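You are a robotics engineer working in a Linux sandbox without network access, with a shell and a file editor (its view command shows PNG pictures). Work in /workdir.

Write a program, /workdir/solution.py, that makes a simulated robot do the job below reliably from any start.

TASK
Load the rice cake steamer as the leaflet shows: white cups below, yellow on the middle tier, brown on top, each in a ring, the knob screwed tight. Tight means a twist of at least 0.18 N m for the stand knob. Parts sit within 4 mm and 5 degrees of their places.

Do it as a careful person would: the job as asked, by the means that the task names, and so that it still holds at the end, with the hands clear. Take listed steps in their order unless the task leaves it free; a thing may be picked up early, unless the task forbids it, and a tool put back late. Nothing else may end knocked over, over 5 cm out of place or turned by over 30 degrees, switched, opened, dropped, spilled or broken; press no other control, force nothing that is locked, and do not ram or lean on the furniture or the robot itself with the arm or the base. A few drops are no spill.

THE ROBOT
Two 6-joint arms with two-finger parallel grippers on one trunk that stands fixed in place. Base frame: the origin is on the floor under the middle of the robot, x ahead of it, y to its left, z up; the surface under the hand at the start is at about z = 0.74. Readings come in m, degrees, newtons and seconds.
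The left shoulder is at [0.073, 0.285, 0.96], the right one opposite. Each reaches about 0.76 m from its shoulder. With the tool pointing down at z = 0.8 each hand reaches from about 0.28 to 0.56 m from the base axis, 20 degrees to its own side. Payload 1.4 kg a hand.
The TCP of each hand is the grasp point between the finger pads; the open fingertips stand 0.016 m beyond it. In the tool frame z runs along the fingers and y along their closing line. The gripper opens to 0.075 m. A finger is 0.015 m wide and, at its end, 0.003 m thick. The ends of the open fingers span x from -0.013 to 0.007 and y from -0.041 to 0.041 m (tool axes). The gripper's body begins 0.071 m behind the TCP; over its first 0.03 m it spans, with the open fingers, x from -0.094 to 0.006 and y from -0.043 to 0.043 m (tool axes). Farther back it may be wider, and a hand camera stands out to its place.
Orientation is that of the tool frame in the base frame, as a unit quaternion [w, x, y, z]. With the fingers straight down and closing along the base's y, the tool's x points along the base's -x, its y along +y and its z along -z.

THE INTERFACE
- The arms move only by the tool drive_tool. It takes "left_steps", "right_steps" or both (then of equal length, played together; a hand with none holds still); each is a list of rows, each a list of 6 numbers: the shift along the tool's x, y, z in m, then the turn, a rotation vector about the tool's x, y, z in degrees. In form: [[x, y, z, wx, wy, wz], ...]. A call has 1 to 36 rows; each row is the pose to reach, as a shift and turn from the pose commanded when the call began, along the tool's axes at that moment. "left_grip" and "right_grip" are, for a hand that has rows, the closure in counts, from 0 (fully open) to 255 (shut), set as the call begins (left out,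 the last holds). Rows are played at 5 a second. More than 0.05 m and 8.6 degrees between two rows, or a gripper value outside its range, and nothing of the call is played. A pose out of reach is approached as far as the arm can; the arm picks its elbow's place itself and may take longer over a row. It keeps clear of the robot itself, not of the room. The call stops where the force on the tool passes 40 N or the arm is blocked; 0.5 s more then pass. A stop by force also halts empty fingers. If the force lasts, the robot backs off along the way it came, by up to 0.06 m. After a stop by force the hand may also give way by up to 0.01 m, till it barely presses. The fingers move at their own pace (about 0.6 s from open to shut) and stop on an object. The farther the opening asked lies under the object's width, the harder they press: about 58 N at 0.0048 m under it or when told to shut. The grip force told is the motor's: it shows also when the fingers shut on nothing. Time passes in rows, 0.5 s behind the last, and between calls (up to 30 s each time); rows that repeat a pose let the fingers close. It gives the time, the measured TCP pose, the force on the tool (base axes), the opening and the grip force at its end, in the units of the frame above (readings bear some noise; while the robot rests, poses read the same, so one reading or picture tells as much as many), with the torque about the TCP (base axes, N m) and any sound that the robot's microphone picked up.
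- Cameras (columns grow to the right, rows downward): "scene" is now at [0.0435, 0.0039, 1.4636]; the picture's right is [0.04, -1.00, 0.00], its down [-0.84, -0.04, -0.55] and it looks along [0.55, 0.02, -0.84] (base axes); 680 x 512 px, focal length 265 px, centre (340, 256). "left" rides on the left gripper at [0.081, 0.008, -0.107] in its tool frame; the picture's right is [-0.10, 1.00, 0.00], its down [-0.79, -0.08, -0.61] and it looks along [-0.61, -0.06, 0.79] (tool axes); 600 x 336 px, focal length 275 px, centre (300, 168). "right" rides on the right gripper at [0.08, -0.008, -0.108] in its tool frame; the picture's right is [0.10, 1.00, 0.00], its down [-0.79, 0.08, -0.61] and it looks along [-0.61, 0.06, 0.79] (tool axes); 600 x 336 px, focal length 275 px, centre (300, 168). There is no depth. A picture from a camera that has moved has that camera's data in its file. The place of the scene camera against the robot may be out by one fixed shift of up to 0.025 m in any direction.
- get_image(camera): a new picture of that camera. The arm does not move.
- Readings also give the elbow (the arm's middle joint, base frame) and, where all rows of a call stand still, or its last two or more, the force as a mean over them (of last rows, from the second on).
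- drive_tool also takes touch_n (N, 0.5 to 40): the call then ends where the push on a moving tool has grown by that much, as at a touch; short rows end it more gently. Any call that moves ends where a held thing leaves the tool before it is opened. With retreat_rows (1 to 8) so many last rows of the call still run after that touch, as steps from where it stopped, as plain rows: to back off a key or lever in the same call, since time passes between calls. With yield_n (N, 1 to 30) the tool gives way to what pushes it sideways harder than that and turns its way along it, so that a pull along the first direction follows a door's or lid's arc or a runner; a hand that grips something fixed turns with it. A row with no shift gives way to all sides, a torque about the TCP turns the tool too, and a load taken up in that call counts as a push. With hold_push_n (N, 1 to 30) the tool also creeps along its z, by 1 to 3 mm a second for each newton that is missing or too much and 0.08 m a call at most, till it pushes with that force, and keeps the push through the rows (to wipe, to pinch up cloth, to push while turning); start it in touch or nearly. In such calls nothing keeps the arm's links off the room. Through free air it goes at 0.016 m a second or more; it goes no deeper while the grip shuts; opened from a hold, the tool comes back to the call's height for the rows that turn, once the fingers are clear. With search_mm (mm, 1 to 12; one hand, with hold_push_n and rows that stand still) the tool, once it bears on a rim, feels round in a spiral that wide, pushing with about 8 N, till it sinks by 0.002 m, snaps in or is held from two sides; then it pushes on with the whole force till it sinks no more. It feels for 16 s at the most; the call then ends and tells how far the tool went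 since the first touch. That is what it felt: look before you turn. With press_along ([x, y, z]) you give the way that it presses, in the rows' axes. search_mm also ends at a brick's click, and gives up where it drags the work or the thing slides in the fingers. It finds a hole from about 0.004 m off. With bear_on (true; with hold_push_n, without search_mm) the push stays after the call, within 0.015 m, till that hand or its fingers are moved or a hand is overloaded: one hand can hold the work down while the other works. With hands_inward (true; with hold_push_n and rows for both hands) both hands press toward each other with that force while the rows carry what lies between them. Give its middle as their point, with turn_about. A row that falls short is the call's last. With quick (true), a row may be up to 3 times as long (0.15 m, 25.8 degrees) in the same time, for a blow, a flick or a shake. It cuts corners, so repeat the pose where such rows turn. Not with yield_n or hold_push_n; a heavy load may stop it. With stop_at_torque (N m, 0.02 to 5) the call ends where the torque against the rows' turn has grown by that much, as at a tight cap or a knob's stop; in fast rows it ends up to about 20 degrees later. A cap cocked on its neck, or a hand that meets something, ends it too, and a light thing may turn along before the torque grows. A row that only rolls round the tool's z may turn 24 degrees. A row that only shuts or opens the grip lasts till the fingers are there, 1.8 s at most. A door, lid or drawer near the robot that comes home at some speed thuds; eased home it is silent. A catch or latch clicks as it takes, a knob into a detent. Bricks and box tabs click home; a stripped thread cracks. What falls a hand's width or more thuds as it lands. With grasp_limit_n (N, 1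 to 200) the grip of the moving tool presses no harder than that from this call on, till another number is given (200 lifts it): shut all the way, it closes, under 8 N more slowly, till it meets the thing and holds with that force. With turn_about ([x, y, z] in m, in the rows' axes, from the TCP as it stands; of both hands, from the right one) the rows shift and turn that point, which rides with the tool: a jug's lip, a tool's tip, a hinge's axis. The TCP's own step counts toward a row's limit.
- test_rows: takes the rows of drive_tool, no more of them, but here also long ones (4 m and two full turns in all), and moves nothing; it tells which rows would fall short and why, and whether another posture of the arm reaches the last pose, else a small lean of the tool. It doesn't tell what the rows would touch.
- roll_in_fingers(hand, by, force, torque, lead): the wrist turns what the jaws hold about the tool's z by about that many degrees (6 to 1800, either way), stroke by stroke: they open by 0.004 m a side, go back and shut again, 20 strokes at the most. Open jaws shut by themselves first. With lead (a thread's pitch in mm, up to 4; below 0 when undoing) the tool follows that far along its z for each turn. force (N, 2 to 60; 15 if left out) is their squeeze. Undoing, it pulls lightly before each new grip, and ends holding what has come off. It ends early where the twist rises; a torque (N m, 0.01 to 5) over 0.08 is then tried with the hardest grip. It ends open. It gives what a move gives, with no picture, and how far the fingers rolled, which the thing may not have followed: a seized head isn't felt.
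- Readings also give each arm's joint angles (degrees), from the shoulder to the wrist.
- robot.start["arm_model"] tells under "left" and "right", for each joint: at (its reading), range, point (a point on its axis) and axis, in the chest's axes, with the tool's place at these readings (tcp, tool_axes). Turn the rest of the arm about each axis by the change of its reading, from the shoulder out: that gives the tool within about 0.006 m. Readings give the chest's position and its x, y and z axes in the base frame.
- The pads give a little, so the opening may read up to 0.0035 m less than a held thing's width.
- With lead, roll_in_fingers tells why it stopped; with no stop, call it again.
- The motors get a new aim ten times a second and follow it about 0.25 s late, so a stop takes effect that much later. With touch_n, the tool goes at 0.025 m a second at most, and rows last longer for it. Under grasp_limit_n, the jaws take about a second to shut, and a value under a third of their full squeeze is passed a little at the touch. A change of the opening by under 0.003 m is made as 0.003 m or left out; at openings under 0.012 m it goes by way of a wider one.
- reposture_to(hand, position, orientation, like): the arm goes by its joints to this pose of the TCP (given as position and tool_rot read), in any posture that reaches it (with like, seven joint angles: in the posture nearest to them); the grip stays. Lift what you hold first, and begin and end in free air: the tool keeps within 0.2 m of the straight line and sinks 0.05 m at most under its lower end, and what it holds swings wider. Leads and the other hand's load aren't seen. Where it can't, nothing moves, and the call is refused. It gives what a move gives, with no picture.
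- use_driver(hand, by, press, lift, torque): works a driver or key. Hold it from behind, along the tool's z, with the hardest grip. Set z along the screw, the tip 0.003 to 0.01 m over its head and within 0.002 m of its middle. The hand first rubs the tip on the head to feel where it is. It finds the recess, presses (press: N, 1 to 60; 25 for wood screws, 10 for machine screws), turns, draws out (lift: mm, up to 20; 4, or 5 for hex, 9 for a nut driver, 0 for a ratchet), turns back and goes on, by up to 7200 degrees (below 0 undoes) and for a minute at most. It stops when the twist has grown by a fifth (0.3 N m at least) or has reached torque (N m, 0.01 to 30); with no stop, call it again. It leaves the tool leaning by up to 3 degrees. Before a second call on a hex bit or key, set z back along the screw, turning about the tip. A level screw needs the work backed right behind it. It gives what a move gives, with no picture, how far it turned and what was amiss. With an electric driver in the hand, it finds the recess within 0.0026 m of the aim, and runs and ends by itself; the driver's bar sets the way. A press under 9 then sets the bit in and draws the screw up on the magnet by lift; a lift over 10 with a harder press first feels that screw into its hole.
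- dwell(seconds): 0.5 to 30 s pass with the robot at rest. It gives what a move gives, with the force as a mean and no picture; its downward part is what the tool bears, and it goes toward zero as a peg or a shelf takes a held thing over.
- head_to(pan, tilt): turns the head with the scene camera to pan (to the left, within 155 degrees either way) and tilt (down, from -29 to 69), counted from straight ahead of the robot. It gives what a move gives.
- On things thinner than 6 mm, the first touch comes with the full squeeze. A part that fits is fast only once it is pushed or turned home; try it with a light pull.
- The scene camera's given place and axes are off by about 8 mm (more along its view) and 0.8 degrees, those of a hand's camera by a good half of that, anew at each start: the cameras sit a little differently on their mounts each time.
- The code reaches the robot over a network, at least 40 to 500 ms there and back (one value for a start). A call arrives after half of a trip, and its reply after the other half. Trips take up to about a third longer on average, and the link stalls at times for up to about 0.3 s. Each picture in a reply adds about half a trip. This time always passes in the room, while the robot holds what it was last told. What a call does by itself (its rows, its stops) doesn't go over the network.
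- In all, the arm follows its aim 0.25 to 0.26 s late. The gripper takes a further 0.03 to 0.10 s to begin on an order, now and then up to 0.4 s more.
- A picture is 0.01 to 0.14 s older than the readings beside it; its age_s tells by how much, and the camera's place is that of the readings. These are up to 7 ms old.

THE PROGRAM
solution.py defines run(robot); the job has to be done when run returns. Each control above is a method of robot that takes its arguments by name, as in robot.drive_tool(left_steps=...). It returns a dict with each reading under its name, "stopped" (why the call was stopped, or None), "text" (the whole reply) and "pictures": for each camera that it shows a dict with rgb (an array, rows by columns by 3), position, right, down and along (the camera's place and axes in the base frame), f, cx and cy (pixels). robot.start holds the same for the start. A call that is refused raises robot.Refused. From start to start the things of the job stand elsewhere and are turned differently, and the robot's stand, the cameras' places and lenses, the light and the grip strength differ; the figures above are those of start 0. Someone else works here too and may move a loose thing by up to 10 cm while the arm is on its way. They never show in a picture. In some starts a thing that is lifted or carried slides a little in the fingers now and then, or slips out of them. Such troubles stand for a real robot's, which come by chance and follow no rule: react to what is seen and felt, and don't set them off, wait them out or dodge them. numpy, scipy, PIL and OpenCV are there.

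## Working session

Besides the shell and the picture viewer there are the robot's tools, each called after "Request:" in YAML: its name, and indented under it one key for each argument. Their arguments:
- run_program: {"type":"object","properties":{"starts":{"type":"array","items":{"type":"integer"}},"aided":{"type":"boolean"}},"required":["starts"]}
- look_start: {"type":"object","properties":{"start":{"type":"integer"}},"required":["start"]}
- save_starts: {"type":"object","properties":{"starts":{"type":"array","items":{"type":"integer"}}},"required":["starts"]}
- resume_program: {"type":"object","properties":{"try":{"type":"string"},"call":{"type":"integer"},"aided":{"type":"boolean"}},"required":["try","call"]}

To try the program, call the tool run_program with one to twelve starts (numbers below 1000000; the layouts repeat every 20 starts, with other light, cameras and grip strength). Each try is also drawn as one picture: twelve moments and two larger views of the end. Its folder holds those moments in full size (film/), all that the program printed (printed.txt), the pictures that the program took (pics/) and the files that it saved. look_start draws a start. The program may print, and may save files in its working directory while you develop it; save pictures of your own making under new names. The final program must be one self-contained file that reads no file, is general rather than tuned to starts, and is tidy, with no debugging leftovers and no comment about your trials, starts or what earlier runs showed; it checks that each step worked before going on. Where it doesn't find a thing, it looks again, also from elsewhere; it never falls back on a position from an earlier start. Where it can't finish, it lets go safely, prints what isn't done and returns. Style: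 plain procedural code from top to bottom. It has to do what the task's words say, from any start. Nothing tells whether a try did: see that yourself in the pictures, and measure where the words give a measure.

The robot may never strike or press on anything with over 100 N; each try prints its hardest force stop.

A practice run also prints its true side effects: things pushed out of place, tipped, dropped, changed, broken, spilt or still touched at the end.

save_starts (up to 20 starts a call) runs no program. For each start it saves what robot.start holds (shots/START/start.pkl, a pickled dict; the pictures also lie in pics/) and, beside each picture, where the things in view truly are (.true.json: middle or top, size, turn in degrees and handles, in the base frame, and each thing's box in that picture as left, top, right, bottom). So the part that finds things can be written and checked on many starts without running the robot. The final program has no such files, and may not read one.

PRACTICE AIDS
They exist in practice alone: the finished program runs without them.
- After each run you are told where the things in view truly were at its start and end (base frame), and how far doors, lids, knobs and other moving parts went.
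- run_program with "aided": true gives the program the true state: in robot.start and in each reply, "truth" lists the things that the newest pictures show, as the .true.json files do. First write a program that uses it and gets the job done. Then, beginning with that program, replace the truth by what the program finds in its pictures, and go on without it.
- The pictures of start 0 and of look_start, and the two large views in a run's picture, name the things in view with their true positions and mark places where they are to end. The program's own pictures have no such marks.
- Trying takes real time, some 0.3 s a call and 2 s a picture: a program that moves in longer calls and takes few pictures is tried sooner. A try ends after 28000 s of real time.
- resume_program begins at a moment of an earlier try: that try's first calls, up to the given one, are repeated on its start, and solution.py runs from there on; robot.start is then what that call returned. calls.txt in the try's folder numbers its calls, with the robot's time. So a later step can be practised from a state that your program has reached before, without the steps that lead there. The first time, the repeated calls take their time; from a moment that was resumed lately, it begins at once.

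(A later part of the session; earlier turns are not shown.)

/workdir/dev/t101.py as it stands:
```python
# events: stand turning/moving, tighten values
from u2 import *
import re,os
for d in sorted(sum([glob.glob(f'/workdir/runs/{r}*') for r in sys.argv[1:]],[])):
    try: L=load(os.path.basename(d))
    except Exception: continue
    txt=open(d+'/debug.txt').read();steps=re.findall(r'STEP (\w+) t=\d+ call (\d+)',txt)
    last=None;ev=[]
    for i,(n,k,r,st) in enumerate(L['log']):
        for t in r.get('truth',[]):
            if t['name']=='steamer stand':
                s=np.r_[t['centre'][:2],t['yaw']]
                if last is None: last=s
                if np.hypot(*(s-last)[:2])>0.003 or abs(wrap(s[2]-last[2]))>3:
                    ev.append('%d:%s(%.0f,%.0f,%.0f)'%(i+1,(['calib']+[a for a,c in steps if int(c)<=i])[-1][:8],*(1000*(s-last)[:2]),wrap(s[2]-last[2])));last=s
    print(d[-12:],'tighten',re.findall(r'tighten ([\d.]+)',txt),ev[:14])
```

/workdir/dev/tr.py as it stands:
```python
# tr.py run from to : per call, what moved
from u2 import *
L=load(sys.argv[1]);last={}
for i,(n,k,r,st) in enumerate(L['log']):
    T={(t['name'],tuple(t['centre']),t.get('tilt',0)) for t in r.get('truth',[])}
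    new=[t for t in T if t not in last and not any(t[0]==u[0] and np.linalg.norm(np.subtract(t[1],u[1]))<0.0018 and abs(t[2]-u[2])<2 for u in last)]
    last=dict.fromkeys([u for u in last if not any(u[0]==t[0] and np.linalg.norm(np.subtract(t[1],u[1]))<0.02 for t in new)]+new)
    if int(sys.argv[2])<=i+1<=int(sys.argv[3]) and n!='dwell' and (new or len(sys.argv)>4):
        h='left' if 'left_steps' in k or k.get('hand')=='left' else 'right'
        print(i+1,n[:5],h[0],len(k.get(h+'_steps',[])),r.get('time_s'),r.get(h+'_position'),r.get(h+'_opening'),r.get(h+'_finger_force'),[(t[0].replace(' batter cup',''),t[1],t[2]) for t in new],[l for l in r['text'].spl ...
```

```bash
cd /workdir/dev; grep -h -n "stopped in\|as far as\|FAILED\|heard\|False" ../runs/051_start199/debug.txt | cut -c1-260; for s in 189 198 195 186 193; do echo == $s; grep -h "stopped in\|as far as\|FAILED\|heard\|False\|hemmed\|notice" ../runs/051_start$s/debug.txt | cut -c1-170; done; python3 t101.py 051 | cut -c1-250; python3 t94.py 051 | cut -c1-200
```

```text
132:  [285] drive_tool stopped in row 7 (right hand): the held thing left the tool; the commanded pose is now the measured one ['stopped in row 7 (right hand): the held thing left the tool; the commanded pose is now the measured one']
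133:  [285] straight False off [ 2.5 -0.7  2.4] room 20.9 (0.0s)
134:  [285] take FAILED (1.0s)
257:  [476] see_again  False 0.29 [1.1 1.8 2.2] lean 20.4
258:  [477] take FAILED (2.1s)
269:  [484] take FAILED (0.7s)
296:  [491] take FAILED (0.8s)
314:  [522] drive_tool stopped in row 7 (left hand): the force on the tool passed its limit at 40 N (the readings are from after the stop); the commanded pose is now the measured one ['stops so far: 1, the hardest at 40 N', 'stopped in row 7 (left hand): the f
315:  [522] straight False off [-6.   1.5  3.7] room 31.0 (0.0s)
317:  [523] take FAILED (0.5s)
347:  [546] trim False n=2 from [1.4 1.7] z 7.2 to [25.4 -3.9]
355:  [552] trim False n=2 from [1.8 0.5] z 7.8 to [22.6 -3.6]
501:  [690] drive_tool stopped in row 6 (left hand): the torque grew by the amount asked; the commanded pose is now the measured one ['stops so far: 1, the hardest at 40 N', 'stopped in row 6 (left hand): the torque grew by the amount asked; the commanded pose
== 189
  [41] notice fresh [(None, array([0.222, 0.065]))] missing [] (2.7s)
  [321] notice fresh [('brown', array([ 0.459, -0.173]))] missing [] (0.6s)
  [321] see_again  False 0.12 [ 1.9 -3.3  0.2] lean 1.8
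  [321] take FAILED (1.9s)
  [324] notice fresh [(None, array([0.222, 0.065]))] missing [] (3.3s)
  [563] drive_tool stopped in row 8 (right hand): the torque grew by the amount asked; the commanded pose is now the measured one ['stopped in row 8 (right hand): the tor
  [588] check_ring False 0.43 [-0.  -0.3  0.2] lean 5.0 (0.1s)
  [597] see_again  False 0.38 [-0.  -0.9 -0.3] lean 4.6
  [598] take FAILED (1.5s)
  [632] check_ring False 0.45 [-0.3  0.2 -0.1] lean 4.9 (0.0s)
  [642] see_again  False 0.36 [ 0.5 -0.4  1.8] lean 0.5
  [643] take FAILED (1.4s)
== 198
  [42] notice fresh [(None, array([0.283, 0.122]))] missing [] (3.1s)
  [467] see_again  False 0.35 [-0.3 -1.3 -0.6] lean 19.8
  [467] take FAILED (2.2s)
  [470] notice fresh [(None, array([0.283, 0.122]))] missing [] (2.8s)
  [474] see_again  False 0.36 [-4.6 -0.7  1.2] lean 18.6
  [474] take FAILED (1.7s)
  [478] notice fresh [(None, array([0.283, 0.122]))] missing [] (2.8s)
  [481] see_again  False 0.34 [-4.6 -0.5  0.8] lean 19.5
  [481] take FAILED (3.4s)
  [484] notice fresh [(None, array([0.283, 0.122]))] missing [] (2.7s)
  [487] see_again  False 0.37 [-0.2 -1.6 -1. ] lean 19.4
  [487] take FAILED (2.1s)
  [490] notice fresh [(None, array([0.283, 0.122]))] missing [] (2.7s)
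  [494] take FAILED (0.6s)
  [499] see_again  False 0.36 [0.1 1.1 0.1] lean 14.8
  [499] take FAILED (3.3s)
  [502] notice fresh [(None, array([0.283, 0.122]))] missing [] (2.8s)
  [506] see_again  False 0.31 [-4.7 -0.7  0.2] lean 19.5
  [506] take FAILED (1.6s)
  [510] notice fresh [(None, array([0.283, 0.122]))] missing [] (2.8s)
  [514] see_again  False 0.35 [-1.5 -2.   0.4] lean 16.0
  [514] take FAILED (1.9s)
  [518] notice fresh [(None, array([0.283, 0.122]))] missing [] (3.3s)
  [523] see_again  False 0.32 [-6.1 -2.5  1.2] lean 19.2
  [523] take FAILED (2.5s)
  [528] notice fresh [(None, array([0.283, 0.122]))] missing [] (3.3s)
  [534] see_again  False 0.29 [ 3.2 -0.6  0. ] lean 17.3
  [535] take FAILED (3.2s)
  [542] see_again  False 0.27 [-5.3 -0.3 -0.4] lean 102.9
  [542] take FAILED (1.9s)
  [546] notice fresh [(None, array([0.283, 0.123]))] missing [] (2.7s)
  [549] see_again  False 0.38 [-0.9 -2.5  0.1] lean 19.6
  [549] take FAILED (1.9s)
  [552] notice fresh [(None, array([0.283, 0.122]))] missing [] (3.1s)
  [558] see_again  False 0.28 [ 0.2 -0.7  1.3] lean 17.7
  [559] take FAILED (1.9s)
  [562] notice fresh [(None, array([0.283, 0.122]))] missing [] (3.0s)
  [566] see_again  False 0.32 [-6.8 -1.4  5.6] lean 19.1
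  [566] take FAILED (1.7s)
  [570] notice fresh [(None, array([0.283, 0.122]))] missing [] (3.1s)
  [574] see_again  False 0.29 [-3.8 -1.6 -0.1] lean 18.5
  [574] take FAILED (1.5s)
  [578] notice fresh [(None, array([0.283, 0.122]))] missing [] (2.9s)
  [582] see_again  False 0.37 [-1.8 -1.6  0.9] lean 18.3
  [582] take FAILED (2.1s)
  [586] notice fresh [(None, array([0.283, 0.122]))] missing [] (2.4s)
  [589] see_again  False 0.38 [ 3.7 -0.4 -9.8] lean 19.5
  [589] take FAILED (3.5s)
  [592] notice fresh [(None, array([0.283, 0.122]))] missing [] (2.7s)
  [597] see_again  False 0.38 [ 0.5 -0.   7.3] lean 9.5
  [597] take FAILED (2.9s)
  [602] notice fresh [(None, array([0.283, 0.122]))] missing [] (2.8s)
  [609] see_again  False 0.27 [0.5 1.3 0.5] lean 19.3
  [610] take FAILED (3.9s)
  [617] see_again  False 0.23 [-3.2 -0.6  0.3] lean 95.1
  [617] take FAILED (2.4s)
  [621] notice fresh [(None, array([0.283, 0.122]))] missing [] (3.4s)
  [784] drive_tool stopped in row 6 (left hand): the torque grew by the amount asked; the commanded pose is now the measured one ['stopped in row 6 (left hand): the torqu
== 195
  [42] notice fresh [(None, array([0.378, 0.184]))] missing ['brown'] (2.8s)
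  [316] notice fresh [('yellow', array([ 0.404, -0.107]))] missing [] (0.8s)
  [316] see_again  False 0.05 [-0.7 -1.9 -0.1] lean 0.2
  [316] take FAILED (2.1s)
  [320] notice fresh [(None, array([0.377, 0.184]))] missing ['brown'] (3.2s)
  [501] see_top False [0. 0. 0.] -0.0
  [505] put_in_ring FAILED (0.8s)
  [710] drive_tool stopped in row 18 (left hand): the torque grew by the amount asked; the commanded pose is now the measured one ['stopped in row 18 (left hand): the tor
  [735] drive_tool stopped in row 21 (left hand): the torque grew by the amount asked; the commanded pose is now the measured one ['stopped in row 21 (left hand): the tor
  [760] drive_tool stopped in row 9 (left hand): the torque grew by the amount asked; the commanded pose is now the measured one ['stopped in row 9 (left hand): the torqu
== 186
  [43] notice fresh [(None, array([0.336, 0.216]))] missing [] (3.0s)
  [262] drive_tool stopped in row 8 (left hand): the held thing left the tool; the commanded pose is now the measured one ['stopped in row 8 (left hand): the held thing l
  [262] straight False off [ 3.  -1.3  5.9] room 43.6 (0.0s)
  [262] take FAILED (0.7s)
  [266] notice fresh [(None, array([0.336, 0.216]))] missing ['yellow'] (2.6s)
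  [395] drive_tool stopped in row 7 (left hand): the held thing left the tool; the commanded pose is now the measured one ['stopped in row 7 (left hand): the held thing l
  [395] straight False off [ 4.6 -3.1  6.6] room 56.3 (0.0s)
  [395] take FAILED (0.8s)
  [399] notice fresh [(None, array([0.336, 0.216]))] missing ['brown'] (2.6s)
  [729] drive_tool stopped in row 10 (left hand): the torque grew by the amount asked; the commanded pose is now the measured one ['stopped in row 10 (left hand): the tor
== 193
  [41] notice fresh [(None, array([0.284, 0.262]))] missing [] (3.2s)
  [122] take FAILED (1.8s)
  [125] notice fresh [(None, array([0.284, 0.262]))] missing [] (3.0s)
  [230] take FAILED (1.7s)
  [233] notice fresh [(None, array([0.284, 0.262]))] missing [] (2.7s)
  [240] take FAILED (1.5s)
  [243] notice fresh [(None, array([0.284, 0.262]))] missing [] (3.1s)
  [251] take FAILED (1.4s)
  [254] notice fresh [(None, array([0.284, 0.262]))] missing [] (3.0s)
  [262] take FAILED (1.5s)
  [265] notice fresh [(None, array([0.284, 0.262]))] missing [] (2.8s)
  [272] take FAILED (1.2s)
  [275] notice fresh [(None, array([0.284, 0.262]))] missing [] (3.2s)
  [282] take FAILED (1.3s)
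  [285] notice fresh [(None, array([0.284, 0.262]))] missing [] (2.9s)
  [292] take FAILED (1.1s)
  [295] notice fresh [(None, array([0.284, 0.262]))] missing [] (2.7s)
  [487] drive_tool None ['left hand out of reach, approached as far as the arm can: row 18 (row 18: the arm would meet the other arm; short by 0.009 m and 1.0 degrees)']
  [487] travel FAILED [  0.2474  -0.2917   0.8212 -79.9704  35.       0.    ] (0.2s)
  [487] take FAILED (0.2s)
  [644] drive_tool stopped in row 4 (left hand): the torque grew by the amount asked; the commanded pose is now the measured one ['stopped in row 4 (left hand): the torqu
  [676] drive_tool stopped in row 18 (left hand): the torque grew by the amount asked; the commanded pose is now the measured one ['stopped in row 18 (left hand): the tor
051_start109 tighten ['0.45'] []
051_start184 tighten ['0.45'] []
051_start186 tighten ['0.54'] []
051_start188 tighten ['0.46'] []
051_start189 tighten ['0.48'] []
051_start191 tighten ['0.52'] []
051_start192 tighten ['0.46'] []
051_start193 tighten ['0.07', '0.5'] []
051_start195 tighten ['0.08', '0.07', '0.48'] []
051_start197 tighten ['0.42', '0.54'] ['52:calib(-3,0,0)', '53:calib(66,0,0)', '55:calib(-3,0,0)', '67:fill_rin(-43,18,-1)', '69:fill_rin(-3,1,0)', '234:fill_rin(-5,2,0)', '235:fill_rin(62,-23,1)', '238:fill_rin(-4,2,0)', '249:add_tier(-3,3,0)', '250
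051_start198 tighten ['0.5'] []
051_start199 tighten ['0.46'] []
051_start109 left take ['-61.', '10.'] leave -39 10 | true [-1. -1.] n1 slid [ 2.2 -0. ] z -1 1
051_start184 left take ['67.', '5.'] leave -38 5 | true [-1. -1.] n1 slid [2.1 0.7] z -2 1
051_start186 left take ['-17.', '25.'] leave -12 25 | true [3. 1.] n2 slid [0.4 0.1] z 8 | true [1. 2.] n2 slid [ 0.8 -2. ] z -0 3
051_start188 left take ['-54.', '10.'] leave -35 10 | true [0. 0.] n1 slid [0.7 0.2] z -2 1
051_start189 right take ['74.', '-15.'] leave 162 -15 | true [-1. -0.] n1 slid [ 1.1 -1.5] z -2 1
051_start191 left take ['-63.', '10.'] leave -37 10 | true [3. 1.] n2 slid [0.7 0.1] z 7 | true [-1.  1.] n1 slid [ 2.5 -0.5] z -3 2
051_start192 left take ['-48.', '10.'] leave -6 10 | true [1. 0.] n1 slid [ 0.8 -0.1] z -2 1
051_start193 left take ['-47.', '5.'] leave -29 5 | true [ 0. -1.] n2 slid [0.8 0.8] z -2 1
051_start195 left take ['-20.', '25.'] leave -28 25 | true [0. 0.] n1 slid [1.7 0.2] z -1 1
051_start197 left take ['-6.', '20.'] leave -23 20 | true [ 0. -1.] n1 slid [1.3 0.2] z -2 1
051_start198 left take ['21.', '15.'] leave -31 15 | true [-1. -3.] n2 slid [ 0.3 -1.3] z 6 | true [ 1. -1.] n1 slid [0.3 0.7] z -2 2
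051_start199 left take ['18.', '-20.'] leave 94 -20 | true [-4. -1.] n2 slid [-1.8 -0.1] z 2 | true [0. 1.] n1 slid [ 0.4 -1.1] z 0 2
```

```bash
cd /workdir/dev; grep -h -n "stopped in\|as far as\|FAILED\|heard\|False\|^shift" ../runs/051_start197/debug.txt | cut -c1-220; python3 tr.py 051_start197 474 492 all | cut -c1-200
```

```text
10:shift 43 58 level 0 0 [0.515 0.104] aim [0.58  0.104] got [0.574 0.104] ease 0.11
40:shift 58 72 level 0 0 [0.574 0.104] aim [0.532 0.122] got [0.529 0.124] ease 0.51
115:shift 226 241 level 0 4 [0.53  0.124] aim [0.59  0.099] got [0.582 0.105] ease -0.00
144:shift 241 259 level 0 4 [0.582 0.105] aim [0.54  0.122] got [0.532 0.124] ease 0.57
165:shift 292 307 level 1 0 [0.532 0.123] aim [0.578 0.077] got [0.574 0.08 ] ease 0.04
201:shift 307 323 level 1 0 [0.574 0.08 ] aim [0.532 0.097] got [0.528 0.1  ] ease 0.46
269:  [479] drive_tool stopped in row 6 (left hand): the arm was blocked; the commanded pose is now the measured one ['stops so far: 1', 'stopped in row 6 (left hand): the arm was blocked; the commanded pose is now the m
270:  [479] straight False off [-11.1   6.1  -8.2] room 57.7 (0.0s)
279:  [487] see_top False [0. 0. 0.] -0.0
286:shift 470 491 level 1 4 [0.528 0.101] aim [0.588 0.076] got [0.514 0.109] ease 0.85
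346:shift 524 537 level 2 0 [0.514 0.109] aim [0.579 0.109] got [0.515 0.109] ease 0.85
515:shift 649 664 level 2 4 [0.514 0.109] aim [0.579 0.109] got [0.514 0.11 ] ease 1.00
665:  [803] drive_tool stopped in row 5 (left hand): the torque grew by the amount asked; the commanded pose is now the measured one ['stops so far: 1', 'stopped in row 5 (left hand): the torque grew by the amount asked;
718:shift 838 849 level 2 4 [0.514 0.11 ] aim [0.579 0.11 ] got [0.514 0.11 ] ease 1.00
474 drive l 9 1015.7 [0.5253, 0.0975, 0.9002] 0.0398 0.2 [] []
475 drive l 5 1017.6 [0.5254, 0.098, 0.9012] 0.0398 0.0 [] []
476 drive l 1 1018.8 [0.5256, 0.0985, 0.9012] 0.0398 0.0 [] []
477 drive l 2 1020.5 [0.5254, 0.0979, 0.9013] 0.0075 52.2 [] []
478 drive l 6 1022.5 [0.5269, 0.0982, 0.9044] 0.0075 51.7 [] []
479 drive l 6 1025.1 [0.5146, 0.103, 0.9023] 0.0077 51.7 [('yellow', (0.478, 0.145, 0.829), 1), ('steamer tier', (0.516, 0.108, 0.832), 1), ('white', (0.479, 0.143, 0.786), 1), ('yellow', (0.552, 0.07
480 drive l 4 1026.8 [0.5193, 0.1012, 0.9047] 0.0405 0.0 [('yellow', (0.478, 0.145, 0.827), 0)] []
481 drive l 8 1029.3 [0.5253, 0.101, 0.963] 0.0405 0.0 [] []
487 get_i r 0 None None None None [] []
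488 repos l 0 1038.2 [0.5256, 0.1004, 0.9643] 0.0405 0.1 [] []
489 drive l 11 1041.3 [0.3575, 0.1826, 0.9751] 0.0405 0.1 [] []
491 get_i r 0 None None None None [] []
492 drive l 13 1047.0 [0.4137, 0.4434, 0.8275] 0.0453 0.1 [] []
```

```bash
cd /workdir; ls; ls parts; wc -l parts/*.py; cat parts/70_cups.py
```

```text
build.sh
dev
parts
pics
runs
shots
solution.py
start0
tmp
00_head.py
10_kin.py
20_cam.py
25_rims.py
30_space.py
40_move.py
50_calib.py
55_find.py
60_plan.py
70_cups.py
72_stand.py
75_tiers.py
80_knob.py
90_run.py
    83 parts/00_head.py
   117 parts/10_kin.py
   195 parts/20_cam.py
   142 parts/25_rims.py
   183 parts/30_space.py
   240 parts/40_move.py
   185 parts/50_calib.py
   338 parts/55_find.py
   141 parts/60_plan.py
   419 parts/70_cups.py
    82 parts/72_stand.py
   113 parts/75_tiers.py
   103 parts/80_knob.py
    37 parts/90_run.py
  2378 total
# ---------------------------------------------------------------- taking and leaving

def grip_on(arm, z):
    """The point on the pads' middle line that is at the height z."""
    p, R = true_place(arm)
    return GRIP_POINT + UP * (z - (p + R @ GRIP_POINT)[2]) / R[2, 2]


def held_place(arm):
    p, R = true_place(arm)
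    return p + R @ arm["held"]["p"], R @ arm["held"]["R"]


def hold(arm, thing):
    """Note how a thing lies in the hand."""
    p, R = true_place(arm)
    arm["held"] = dict(thing, p=R.T @ (thing["p"] - p), R=R.T @ thing["R"])


def holding(job, arm):
    """Whether the fingers still hold their thing; if it is gone, the table has to be surveyed again."""
    held, squeeze = arm["held"], arm["reply"][arm["hand"] + "_finger_force"]
    if held is None:
        return False
    if squeeze >= 2 and abs(arm["opening"] - WIDTHS[held["kind"]]) <= (0.022 if "grip" in held else 0.005):
        return True
    below = np.r_[held_place(arm)[0][:2], MAT_Z + HEIGHTS[held["kind"]]]
    job["things"].append(dict(held, p=below, R=np.eye(3), lost=True))
    job["dropped"].add(held["kind"])
    arm["held"], job["stale"] = None, True
    return False


def rise(job, arm, height=HOVER):
    """Go straight up, as far as the arm reaches."""
    poses = [raised(true_pose(arm), height * share) for share in (1, 0.8, 0.6, 0.4)]
    return straight(job, arm, next((pose for pose in poses if joint_room(arm, pose) > 0), poses[-1]))


def let_go(job, arm, opening):
    arm["held"] = None
    drive(job, arm, [slack(arm)] * 4, opening=opening)


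def grip(job, arm, force):
    """Shut the fingers till they press on something."""
    for _ in range(3):
        drive(job, arm, [arm["aim"]] * 2, opening=0, grasp_limit_n=force)
        if arm["reply"][arm["hand"] + "_finger_force"] > 0.5 * min(force, 30):
            break


def press(job, arm, force):
    """Change smoothly to pressing the held thing down with this force; under 0 the hand takes up a load."""
    before, arm["held"]["press"] = arm["aim"], force
    return drive(job, arm, list(np.linspace(before, slack(arm), 5)) + [slack(arm)])


def shut_on(job, arm, thing):
    """Shut the fingers on a thing and lift it; where they miss, open them and draw back.

    They hold at an opening just under its width, as fingers told to shut would squeeze a round thing out like a pip.
    """
    before, force = arm["opening"], GRIP_FORCES[thing["kind"]]
    drive(job, arm, [slack(arm)])
    grip(job, arm, force)
    hold(arm, thing)
    forget(job, thing)
    if holding(job, arm):
        arm["held"]["p"][1] -= grip_place(arm["held"])[1]
        drive(job, arm, [arm["aim"]] * 2, opening=arm["opening"] - force / GRIP_STIFFNESS - 0.0005)
    else:
        let_go(job, arm, before)
    rise(job, arm)
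    return holding(job, arm)


def see_again(view, thing, spread, tilt=4, least=FAIR):
    """Correct a thing's pose by a close picture. False if it is not there."""
    if thing["kind"] == "tier":
        seen = find_plate(view, thing["p"], thing["R"], 3 * spread, spread, tilt)
    else:
        spreads = [spread, spread, min(spread, 0.003 + tilt / 4000)]
        seen = fit_outline(view, thing["kind"], thing["p"], thing["R"], spreads, tilt)
    if seen is None or seen.get("mark", 1) < least:
        return False
    thing.update(seen)
    if thing["kind"] == "knob" and not is_fallen(thing):
        thing.update(fit_outline(view, "knob", thing["p"], thing["R"], 0.004, min(tilt, 4), whole=True))
    return True


def is_as_listed(job, view, thing):
    """Whether a thing that seems to stand does so, and a cup holds the batter that it is listed with.

    After a drop, a fallen knob can pass for a standing one, and a cup's steel foot for white batter.
    """
    if thing["kind"] == "knob" and "knob" in job["dropped"] and not is_fallen(thing):
        return find_fallen_knob(job, view) is None
    if thing["kind"] != "cup" or not shows_batter(view, thing["p"], thing["R"], 0.3):
        return True
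    doubtful = "cup" in job["dropped"] and thing["colour"] == "white" and thing["mark"] < 0.6
    fallen = find_fallen_cup(job, view) if doubtful else None
    stands = fallen is None or flat_distance(fallen["p"], thing["p"]) > 0.03
    return stands and batter_colour(view, thing) in (None, thing["colour"])


def rest_knob(job, view, knob):
    """Move the fallen knob along the line of sight to where it rests on the ground, lying or upside down."""
    middle, height = middle_of(knob), KNOB_H / 2
    if is_lying(knob):
        knob["R"], height = turn(2, bearing(knob["R"][:, 2])) @ turn(1, KNOB_LYING), KNOB_R - 0.001
    middle = onto_plane(view, project(view, middle), ground_under(job, middle) + height)
    knob["p"] = middle + KNOB_H / 2 * knob["R"][:, 2]


def find_again(job, view, thing, spread):
    """Correct a thing's pose by a close picture; where it is not there, the table has to be surveyed again."""
    if see_again(view, thing, spread) and is_as_listed(job, view, thing):
        if thing["kind"] == "knob" and is_fallen(thing):
            rest_knob(job, view, thing)
        return True
    job["stale"] = thing["lost"] = True
    notice_stray(job, view, thing["kind"])
    return False


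def close_in(job, arm, thing, angles):
    """Bring the open fingers round a thing, looking at it from above and once more from between them."""
    opening = opening_for(thing)
    if not travel(job, arm, raised(pose_at(grip_place(thing), angles), HOVER), opening=opening):
        return False
    view = look(job, arm)
    job["stale"] |= notice(job, view)
    if not find_again(job, view, thing, 0.007):
        return False
    for _ in range(3):
        pose = pose_at(grip_place(thing), angles)
        if rate_poses(job, arm, pose[None], opening, thing)[0] < 0:
            break
        if flat_distance(true_pose(arm), pose) > 0.008:
            straight(job, arm, raised(pose, 0.03))
        if not straight(job, arm, pose) or not find_again(job, look(job, arm), thing, 0.004):
            break
        place = grip_place(thing)
        if abs(grip_on(arm, place[2])[2]) < 0.006 and trim(job, arm, grip_on(arm, place[2]), place, 0.002):
            return True
        rise(job, arm, 0.025)
    rise(job, arm)
    return False


def take(job, arm, thing, angles):
    """Pick a thing up, and note the pose where that fails."""
    pose = pose_at(grip_place(thing), angles)
    put_aside(job, arm)
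    if arm["held"] is None and close_in(job, arm, thing, angles) and shut_on(job, arm, thing):
        return True
    job["failures"].append((arm["hand"], pose))
    arm["aim_known"] = False
    return False


def see_held(arm, view):
    """Correct how a thing lies in the hand, in which it may have slid."""
    p, R = held_place(arm)
    thing = dict(arm["held"], p=p, R=R)
    seen = see_again(view, thing, 0.003, 6, FAINT) or see_again(view, thing, 0.007, 15, FAINT)
    hold(arm, thing)
    return seen


def upright_pose(job, arm, point, target, angles, opening):
    """The pose that puts a point of the held thing at a target, with that thing as upright as the arm can hold it."""
    R = axes_of(np.r_[0, 0, 0, angles])
    correction = -to_rotvec(axes_along(R @ arm["held"]["R"][:, 2]))
    poses = np.array([pose_at(target, pose_of(target, from_rotvec(share * correction) @ R)[3:], point)
                      for share in np.linspace(1, 0, 9)])
    marks = rate_poses(job, arm, poses, opening, lift=0.02)
    return poses[np.argmax(marks >= min(0.25, marks.max()))]


def foot_of(arm):
    """The middle of the held thing's underside, in tool axes."""
    return arm["held"]["p"] - HEIGHTS[arm["held"]["kind"]] * arm["held"]["R"][:, 2]


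def set_down(job, arm, spot, angles):
    """Stand the held thing on the mat, or lay it there if it leans too far."""
    held, foot, height = arm["held"], foot_of(arm), HEIGHTS[arm["held"]["kind"]]
    pose = upright_pose(job, arm, foot, spot, angles, OPENINGS[held["kind"]])
    R = axes_of(pose) @ held["R"]
    upper, lower = np.sin(np.radians(lean(R))) * np.array(RADII[held["kind"]])
    edge = max(lower, upper - height * R[2, 2])
    arrived = travel(job, arm, raised(pose, HOVER + edge / 2)) and straight(job, arm, raised(pose, edge + 0.006))
    if not arrived or not holding(job, arm):
        job["failures"].append((arm["hand"], pose))
        return
    place = np.r_[sink(job, arm, foot, spot[2] + edge)[:2], spot[2]]
    let_go(job, arm, OPENINGS[held["kind"]])
    job["things"].append({"kind": held["kind"], "colour": held.get("colour"), "p": place + UP * height,
                          "R": turn(2, bearing(R[:, 0])), "lost": lean(R) > FALLEN})
    job["stale"] |= lean(R) > FALLEN
    rise(job, arm)


def lean_left(arm, poses, marks):
    """For a table of poses to let go in, the held thing's lean once it is at rest.

    Where it stays fallen, the lean counts for more the less the hand can tilt there to right it.
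    """
    axes = axes_of(poses) @ arm["held"]["R"][:, 2]
    leans = np.degrees(np.arccos(np.clip(axes[..., 2], -1, 1)))
    rest = np.interp(leans, [0, 25, FALLEN, 100, 125], [0, 25, 80, 80, 180])
    along = abs(wrap(bearing(axes)[..., None] - poses[0, :, 3], 180)) < 4
    return rest + (rest > 25) * 5 * (len(TILTS) - (along * (marks > 0.2).sum(0)).max(-1))


def put_aside(job, arm, near=None):
    """Stand whatever the hand holds on a clear place, near the hand or a given place, as upright as the arm can."""
    for gap in [0.035] * (near is not None) + [0.02, 0.02, 0.008, 0.008]:
        if not holding(job, arm):
            return
        kind, here, options = arm["held"]["kind"], true_pose(arm), []
        aim = here if near is None else near
        for spot in free_spots(job, aim, max(RADII[kind][0], CUP_R), gap, 100):
            poses, marks = grip_table(job, arm, standing_grip(kind, spot), OPENINGS[kind])
            worth = np.minimum(marks, 0.5) - lean_left(arm, poses, marks) / 50
            worth -= abs(wrap(poses[..., 3] - here[3])) / 2000
            worth[marks < 0.05] = -np.inf
            options.append((worth.max() - spot_cost(job, spot, aim), spot, poses.reshape(-1, 6)[worth.argmax(), 3:]))
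        worth, spot, angles = max(options, key=lambda option: option[0], default=(-np.inf, None, None))
        if worth > -np.inf:
            set_down(job, arm, spot, angles)


def best_hand(job, thing, grips=righting_grip):
    """The arm that can best grip a thing however it lies, with the angles and their mark."""
    return max(((arm, *grips(job, arm, thing)) for arm in job["arms"].values()), key=lambda option: option[2])


def carry_off(job, arm, thing, angles, shunned, to_workplace):
    """Take a thing and stand it on the mat outside some circles (x, y, radius), near by or where the arm is free."""
    if take(job, arm, thing, angles):
        see_held(arm, look(job, arm))
        job["clutter"] = [(*area, TABLE_Z) for area in shunned]
        put_aside(job, arm, WORKPLACE[arm["hand"]] if to_workplace else None)
        job["clutter"] = []


def stand_up(job, thing):
    """Stand a leaning or fallen thing upright on the mat, or take a step toward that. False if nothing can be done.

    The steps are to move a cup that is in the way, to turn a thing that is upside down onto its side,
    and to carry a lying one to where the arm has room for it.
    """
    thing.pop("grip", None)
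    if lean(thing["R"]) > UPTURNED:
        thing["grip"] = -0.7 * HEIGHTS[thing["kind"]]
    mover, (arm, angles, mark) = thing, best_hand(job, thing)
    neighbours = [cup for cup in loose(job, "cup") if cup is not thing and flat_distance(cup["p"], thing["p"]) < 0.13]
    for cup in neighbours if mark < 0.08 else []:
        without = dict(job, things=[other for other in job["things"] if other is not cup])
        freed, move = best_hand(without, thing)[2], best_hand(job, cup)
        if min(freed - 0.03, move[2]) > max(mark, 0):
            mover, (arm, angles), mark = cup, move[:2], min(freed - 0.03, move[2])
    crosswise = best_hand(job, thing, crosswise_grip)
    if is_lying(thing) and crosswise[2] > mark:
        mover, (arm, angles, mark), thing["grip"] = thing, crosswise, -HEIGHTS[thing["kind"]] / 2
    if mark > 0:
        carry_off(job, arm, mover, angles, [(*thing["p"][:2], 0.09)] * (mover is not thing), is_fallen(mover))
    return mark > 0


def fetch(job, kind, colour, seats):
    """Take a cup or the knob for one of the seats, by way of a stop on the mat where need be.

    Gives the arm that holds it, the seat's name and the angles to leave it, or None.
    """
    idle = 0
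    for _ in range(24):
        if job["stale"]:
            survey(job)
        keep_stand_in_reach(job)
        things = loose(job, kind, colour)
        things = [thing for thing in things if flat_distance(thing["p"], job["top"]["p"]) < PLATE_R] or things
        if any(stand_up(job, thing) for thing in things if is_fallen(thing)):
            continue
        plan = plan_move(job, [thing for thing in things if lean(thing["R"]) < LEANING], seats(job))
        if plan is not None:
            arm, thing, first, last, name, place = plan
            if take(job, arm, thing, first):
                if name is not None:
                    return arm, name, last
                set_down(job, arm, place, last)
                put_aside(job, arm)
        elif not any(stand_up(job, thing) for thing in things if not is_fallen(thing)):
            stuck = all(thing.get("cramped") for thing in things)
            for thing in things:
                thing.update(cramped=True, lost=stuck)
            job["stale"], idle = stuck, idle + stuck
            if idle == 3:
                break
    return None


# ---------------------------------------------------------------- the cups

def free_rings(job):
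    return {ring: ring_place(job, ring) for ring in range(4) if ring not in job["filled"]}


def put_in_ring(job, arm, ring, angles):
    """Lower the held cup into a ring and let it go."""
    if not travel(job, arm, raised(pose_at(ring_place(job, ring), angles, foot_of(arm)), 0.038)):
        return False
    for _ in range(3):
        view, expected = look(job, arm), ring_place(job, ring)
        if not holding(job, arm) or not see_held(arm, view):
            return False
        if not see_top(job, view):
            find_stand(job, arm)
            return False
        foot, seat = foot_of(arm), ring_place(job, ring)
        pose = upright_pose(job, arm, foot, seat, angles, 0.06)
        if flat_distance(seat, expected) > 0.01 or lean(axes_of(pose) @ arm["held"]["R"]) > 11:
            return False
        straight(job, arm, swung_up(arm, pose, 0.014), stride=0.007)
        over_ring = point_slopes(arm, foot, arm["q"])[0][2] > seat[2] + 0.007
        if over_ring and trim(job, arm, foot, seat + UP * 0.0035, 0.001, True):
            end = sink(job, arm, foot, seat[2])
            if holding(job, arm) and flat_distance(end, seat) < 0.0035 and end[2] < seat[2] + 0.008:
                let_go(job, arm, 0.062)
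                job["filled"].append(ring)
                rise(job, arm)
                return True
        rise(job, arm, 0.025)
    return False


def other_ring(job, arm):
    """The best free ring for the held cup at the hand's tilt, with the angles to leave it there, or None."""
    tilt = abs(TILTS - true_pose(arm)[4]).argmin()
    grips = {ring: best_grips(job, arm, seat + UP * CUP_H, "cup", lift=0.035) for ring, seat in free_rings(job).items()}
    ring = max(grips, key=lambda ring: grips[ring][1][tilt])
    return (ring, grips[ring][0][tilt, 3:]) if grips[ring][1][tilt] > 0.3 else None


def check_ring(job, view, ring):
    """Whether a picture shows a cup flat in this ring; None where it cannot tell. A perched cup is loose again."""
    rim = ring_place(job, ring) + UP * CUP_H
    cup = fit_outline(view, "cup", rim + UP * 0.001, np.eye(3), 0.003, 8)
    if cup["mark"] < FAIR or facing(view, rim, UP) > 0.87 or not in_picture(view, rim + circle(CUP_R, 0, 12), 0).all():
        return None
    if lean(cup["R"]) < 4.5 and flat_distance(cup["p"], rim) < 0.005:
        return True
    job["filled"].remove(ring)
    job["things"].append(dict(cup, colour=COLOURS[job["level"]]))
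    return False


def confirm_rings(job, rings, view=None):
    """Look at these rings, from one side after the other, till it is clear for each whether its cup sits in it."""
    for heading in (0, 50, -50, 90, -90):
        if rings and view is None:
            middle = np.mean([ring_place(job, ring) for ring in rings], 0)
            view = look_at(job, middle + UP * CUP_H / 2, 0.21, heading, 10)
        if view is not None:
            see_top(job, view)
            rings, view = [ring for ring in rings if check_ring(job, view, ring) is None], None
    if rings:
        job.update(filled=[ring for ring in job["filled"] if ring not in rings], stale=True)


def hemmed_in(job):
    """A cup or the knob that can be taken now but hardly once the stand has grown: (arm, thing, angles), or None."""
    for thing in loose(job, "cup") + loose(job, "knob"):
        level = COLOURS.index(thing["colour"]) if thing["kind"] == "cup" else 2
        later = best_hand(dict(stand_at(job, job["top"]["p"], level), filled=job["filled"]), thing)[2]
        arm, angles, mark = best_hand(job, thing)
        if later < 0.35 and mark > max(1.5 * later + 0.1, 0):
            return arm, thing, angles
    return None


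def make_room(job):
    """Move things away that would be hemmed in by the stand."""
    for _ in range(4):
        if job["stale"]:
            survey(job)
        move = hemmed_in(job)
        if move is None:
            break
        carry_off(job, *move, [(*job["top"]["p"][:2], 0.14)], True)


def fill_rings(job):
    """Put the four cups of this level's colour into its rings, clear the stand's side and look over the cups."""
    for _ in range(15):
        if len(job["filled"]) == 4:
            make_room(job)
            confirm_rings(job, list(job["filled"]))
        if len(job["filled"]) == 4:
            return True
        fetched = fetch(job, "cup", COLOURS[job["level"]], free_rings)
        if fetched is None:
            break
        arm, ring, angles = fetched
        if not put_in_ring(job, arm, ring, angles) and holding(job, arm):
            job["failures"].append((arm["hand"], pose_at(ring_place(job, ring) + UP * CUP_H, angles)))
            ring, angles = other_ring(job, arm) or (None, None)
            if ring is not None:
                put_in_ring(job, arm, ring, angles)
        if ring in job["filled"]:
            confirm_rings(job, [ring], look(job, arm))
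        put_aside(job, arm)
    return False
```

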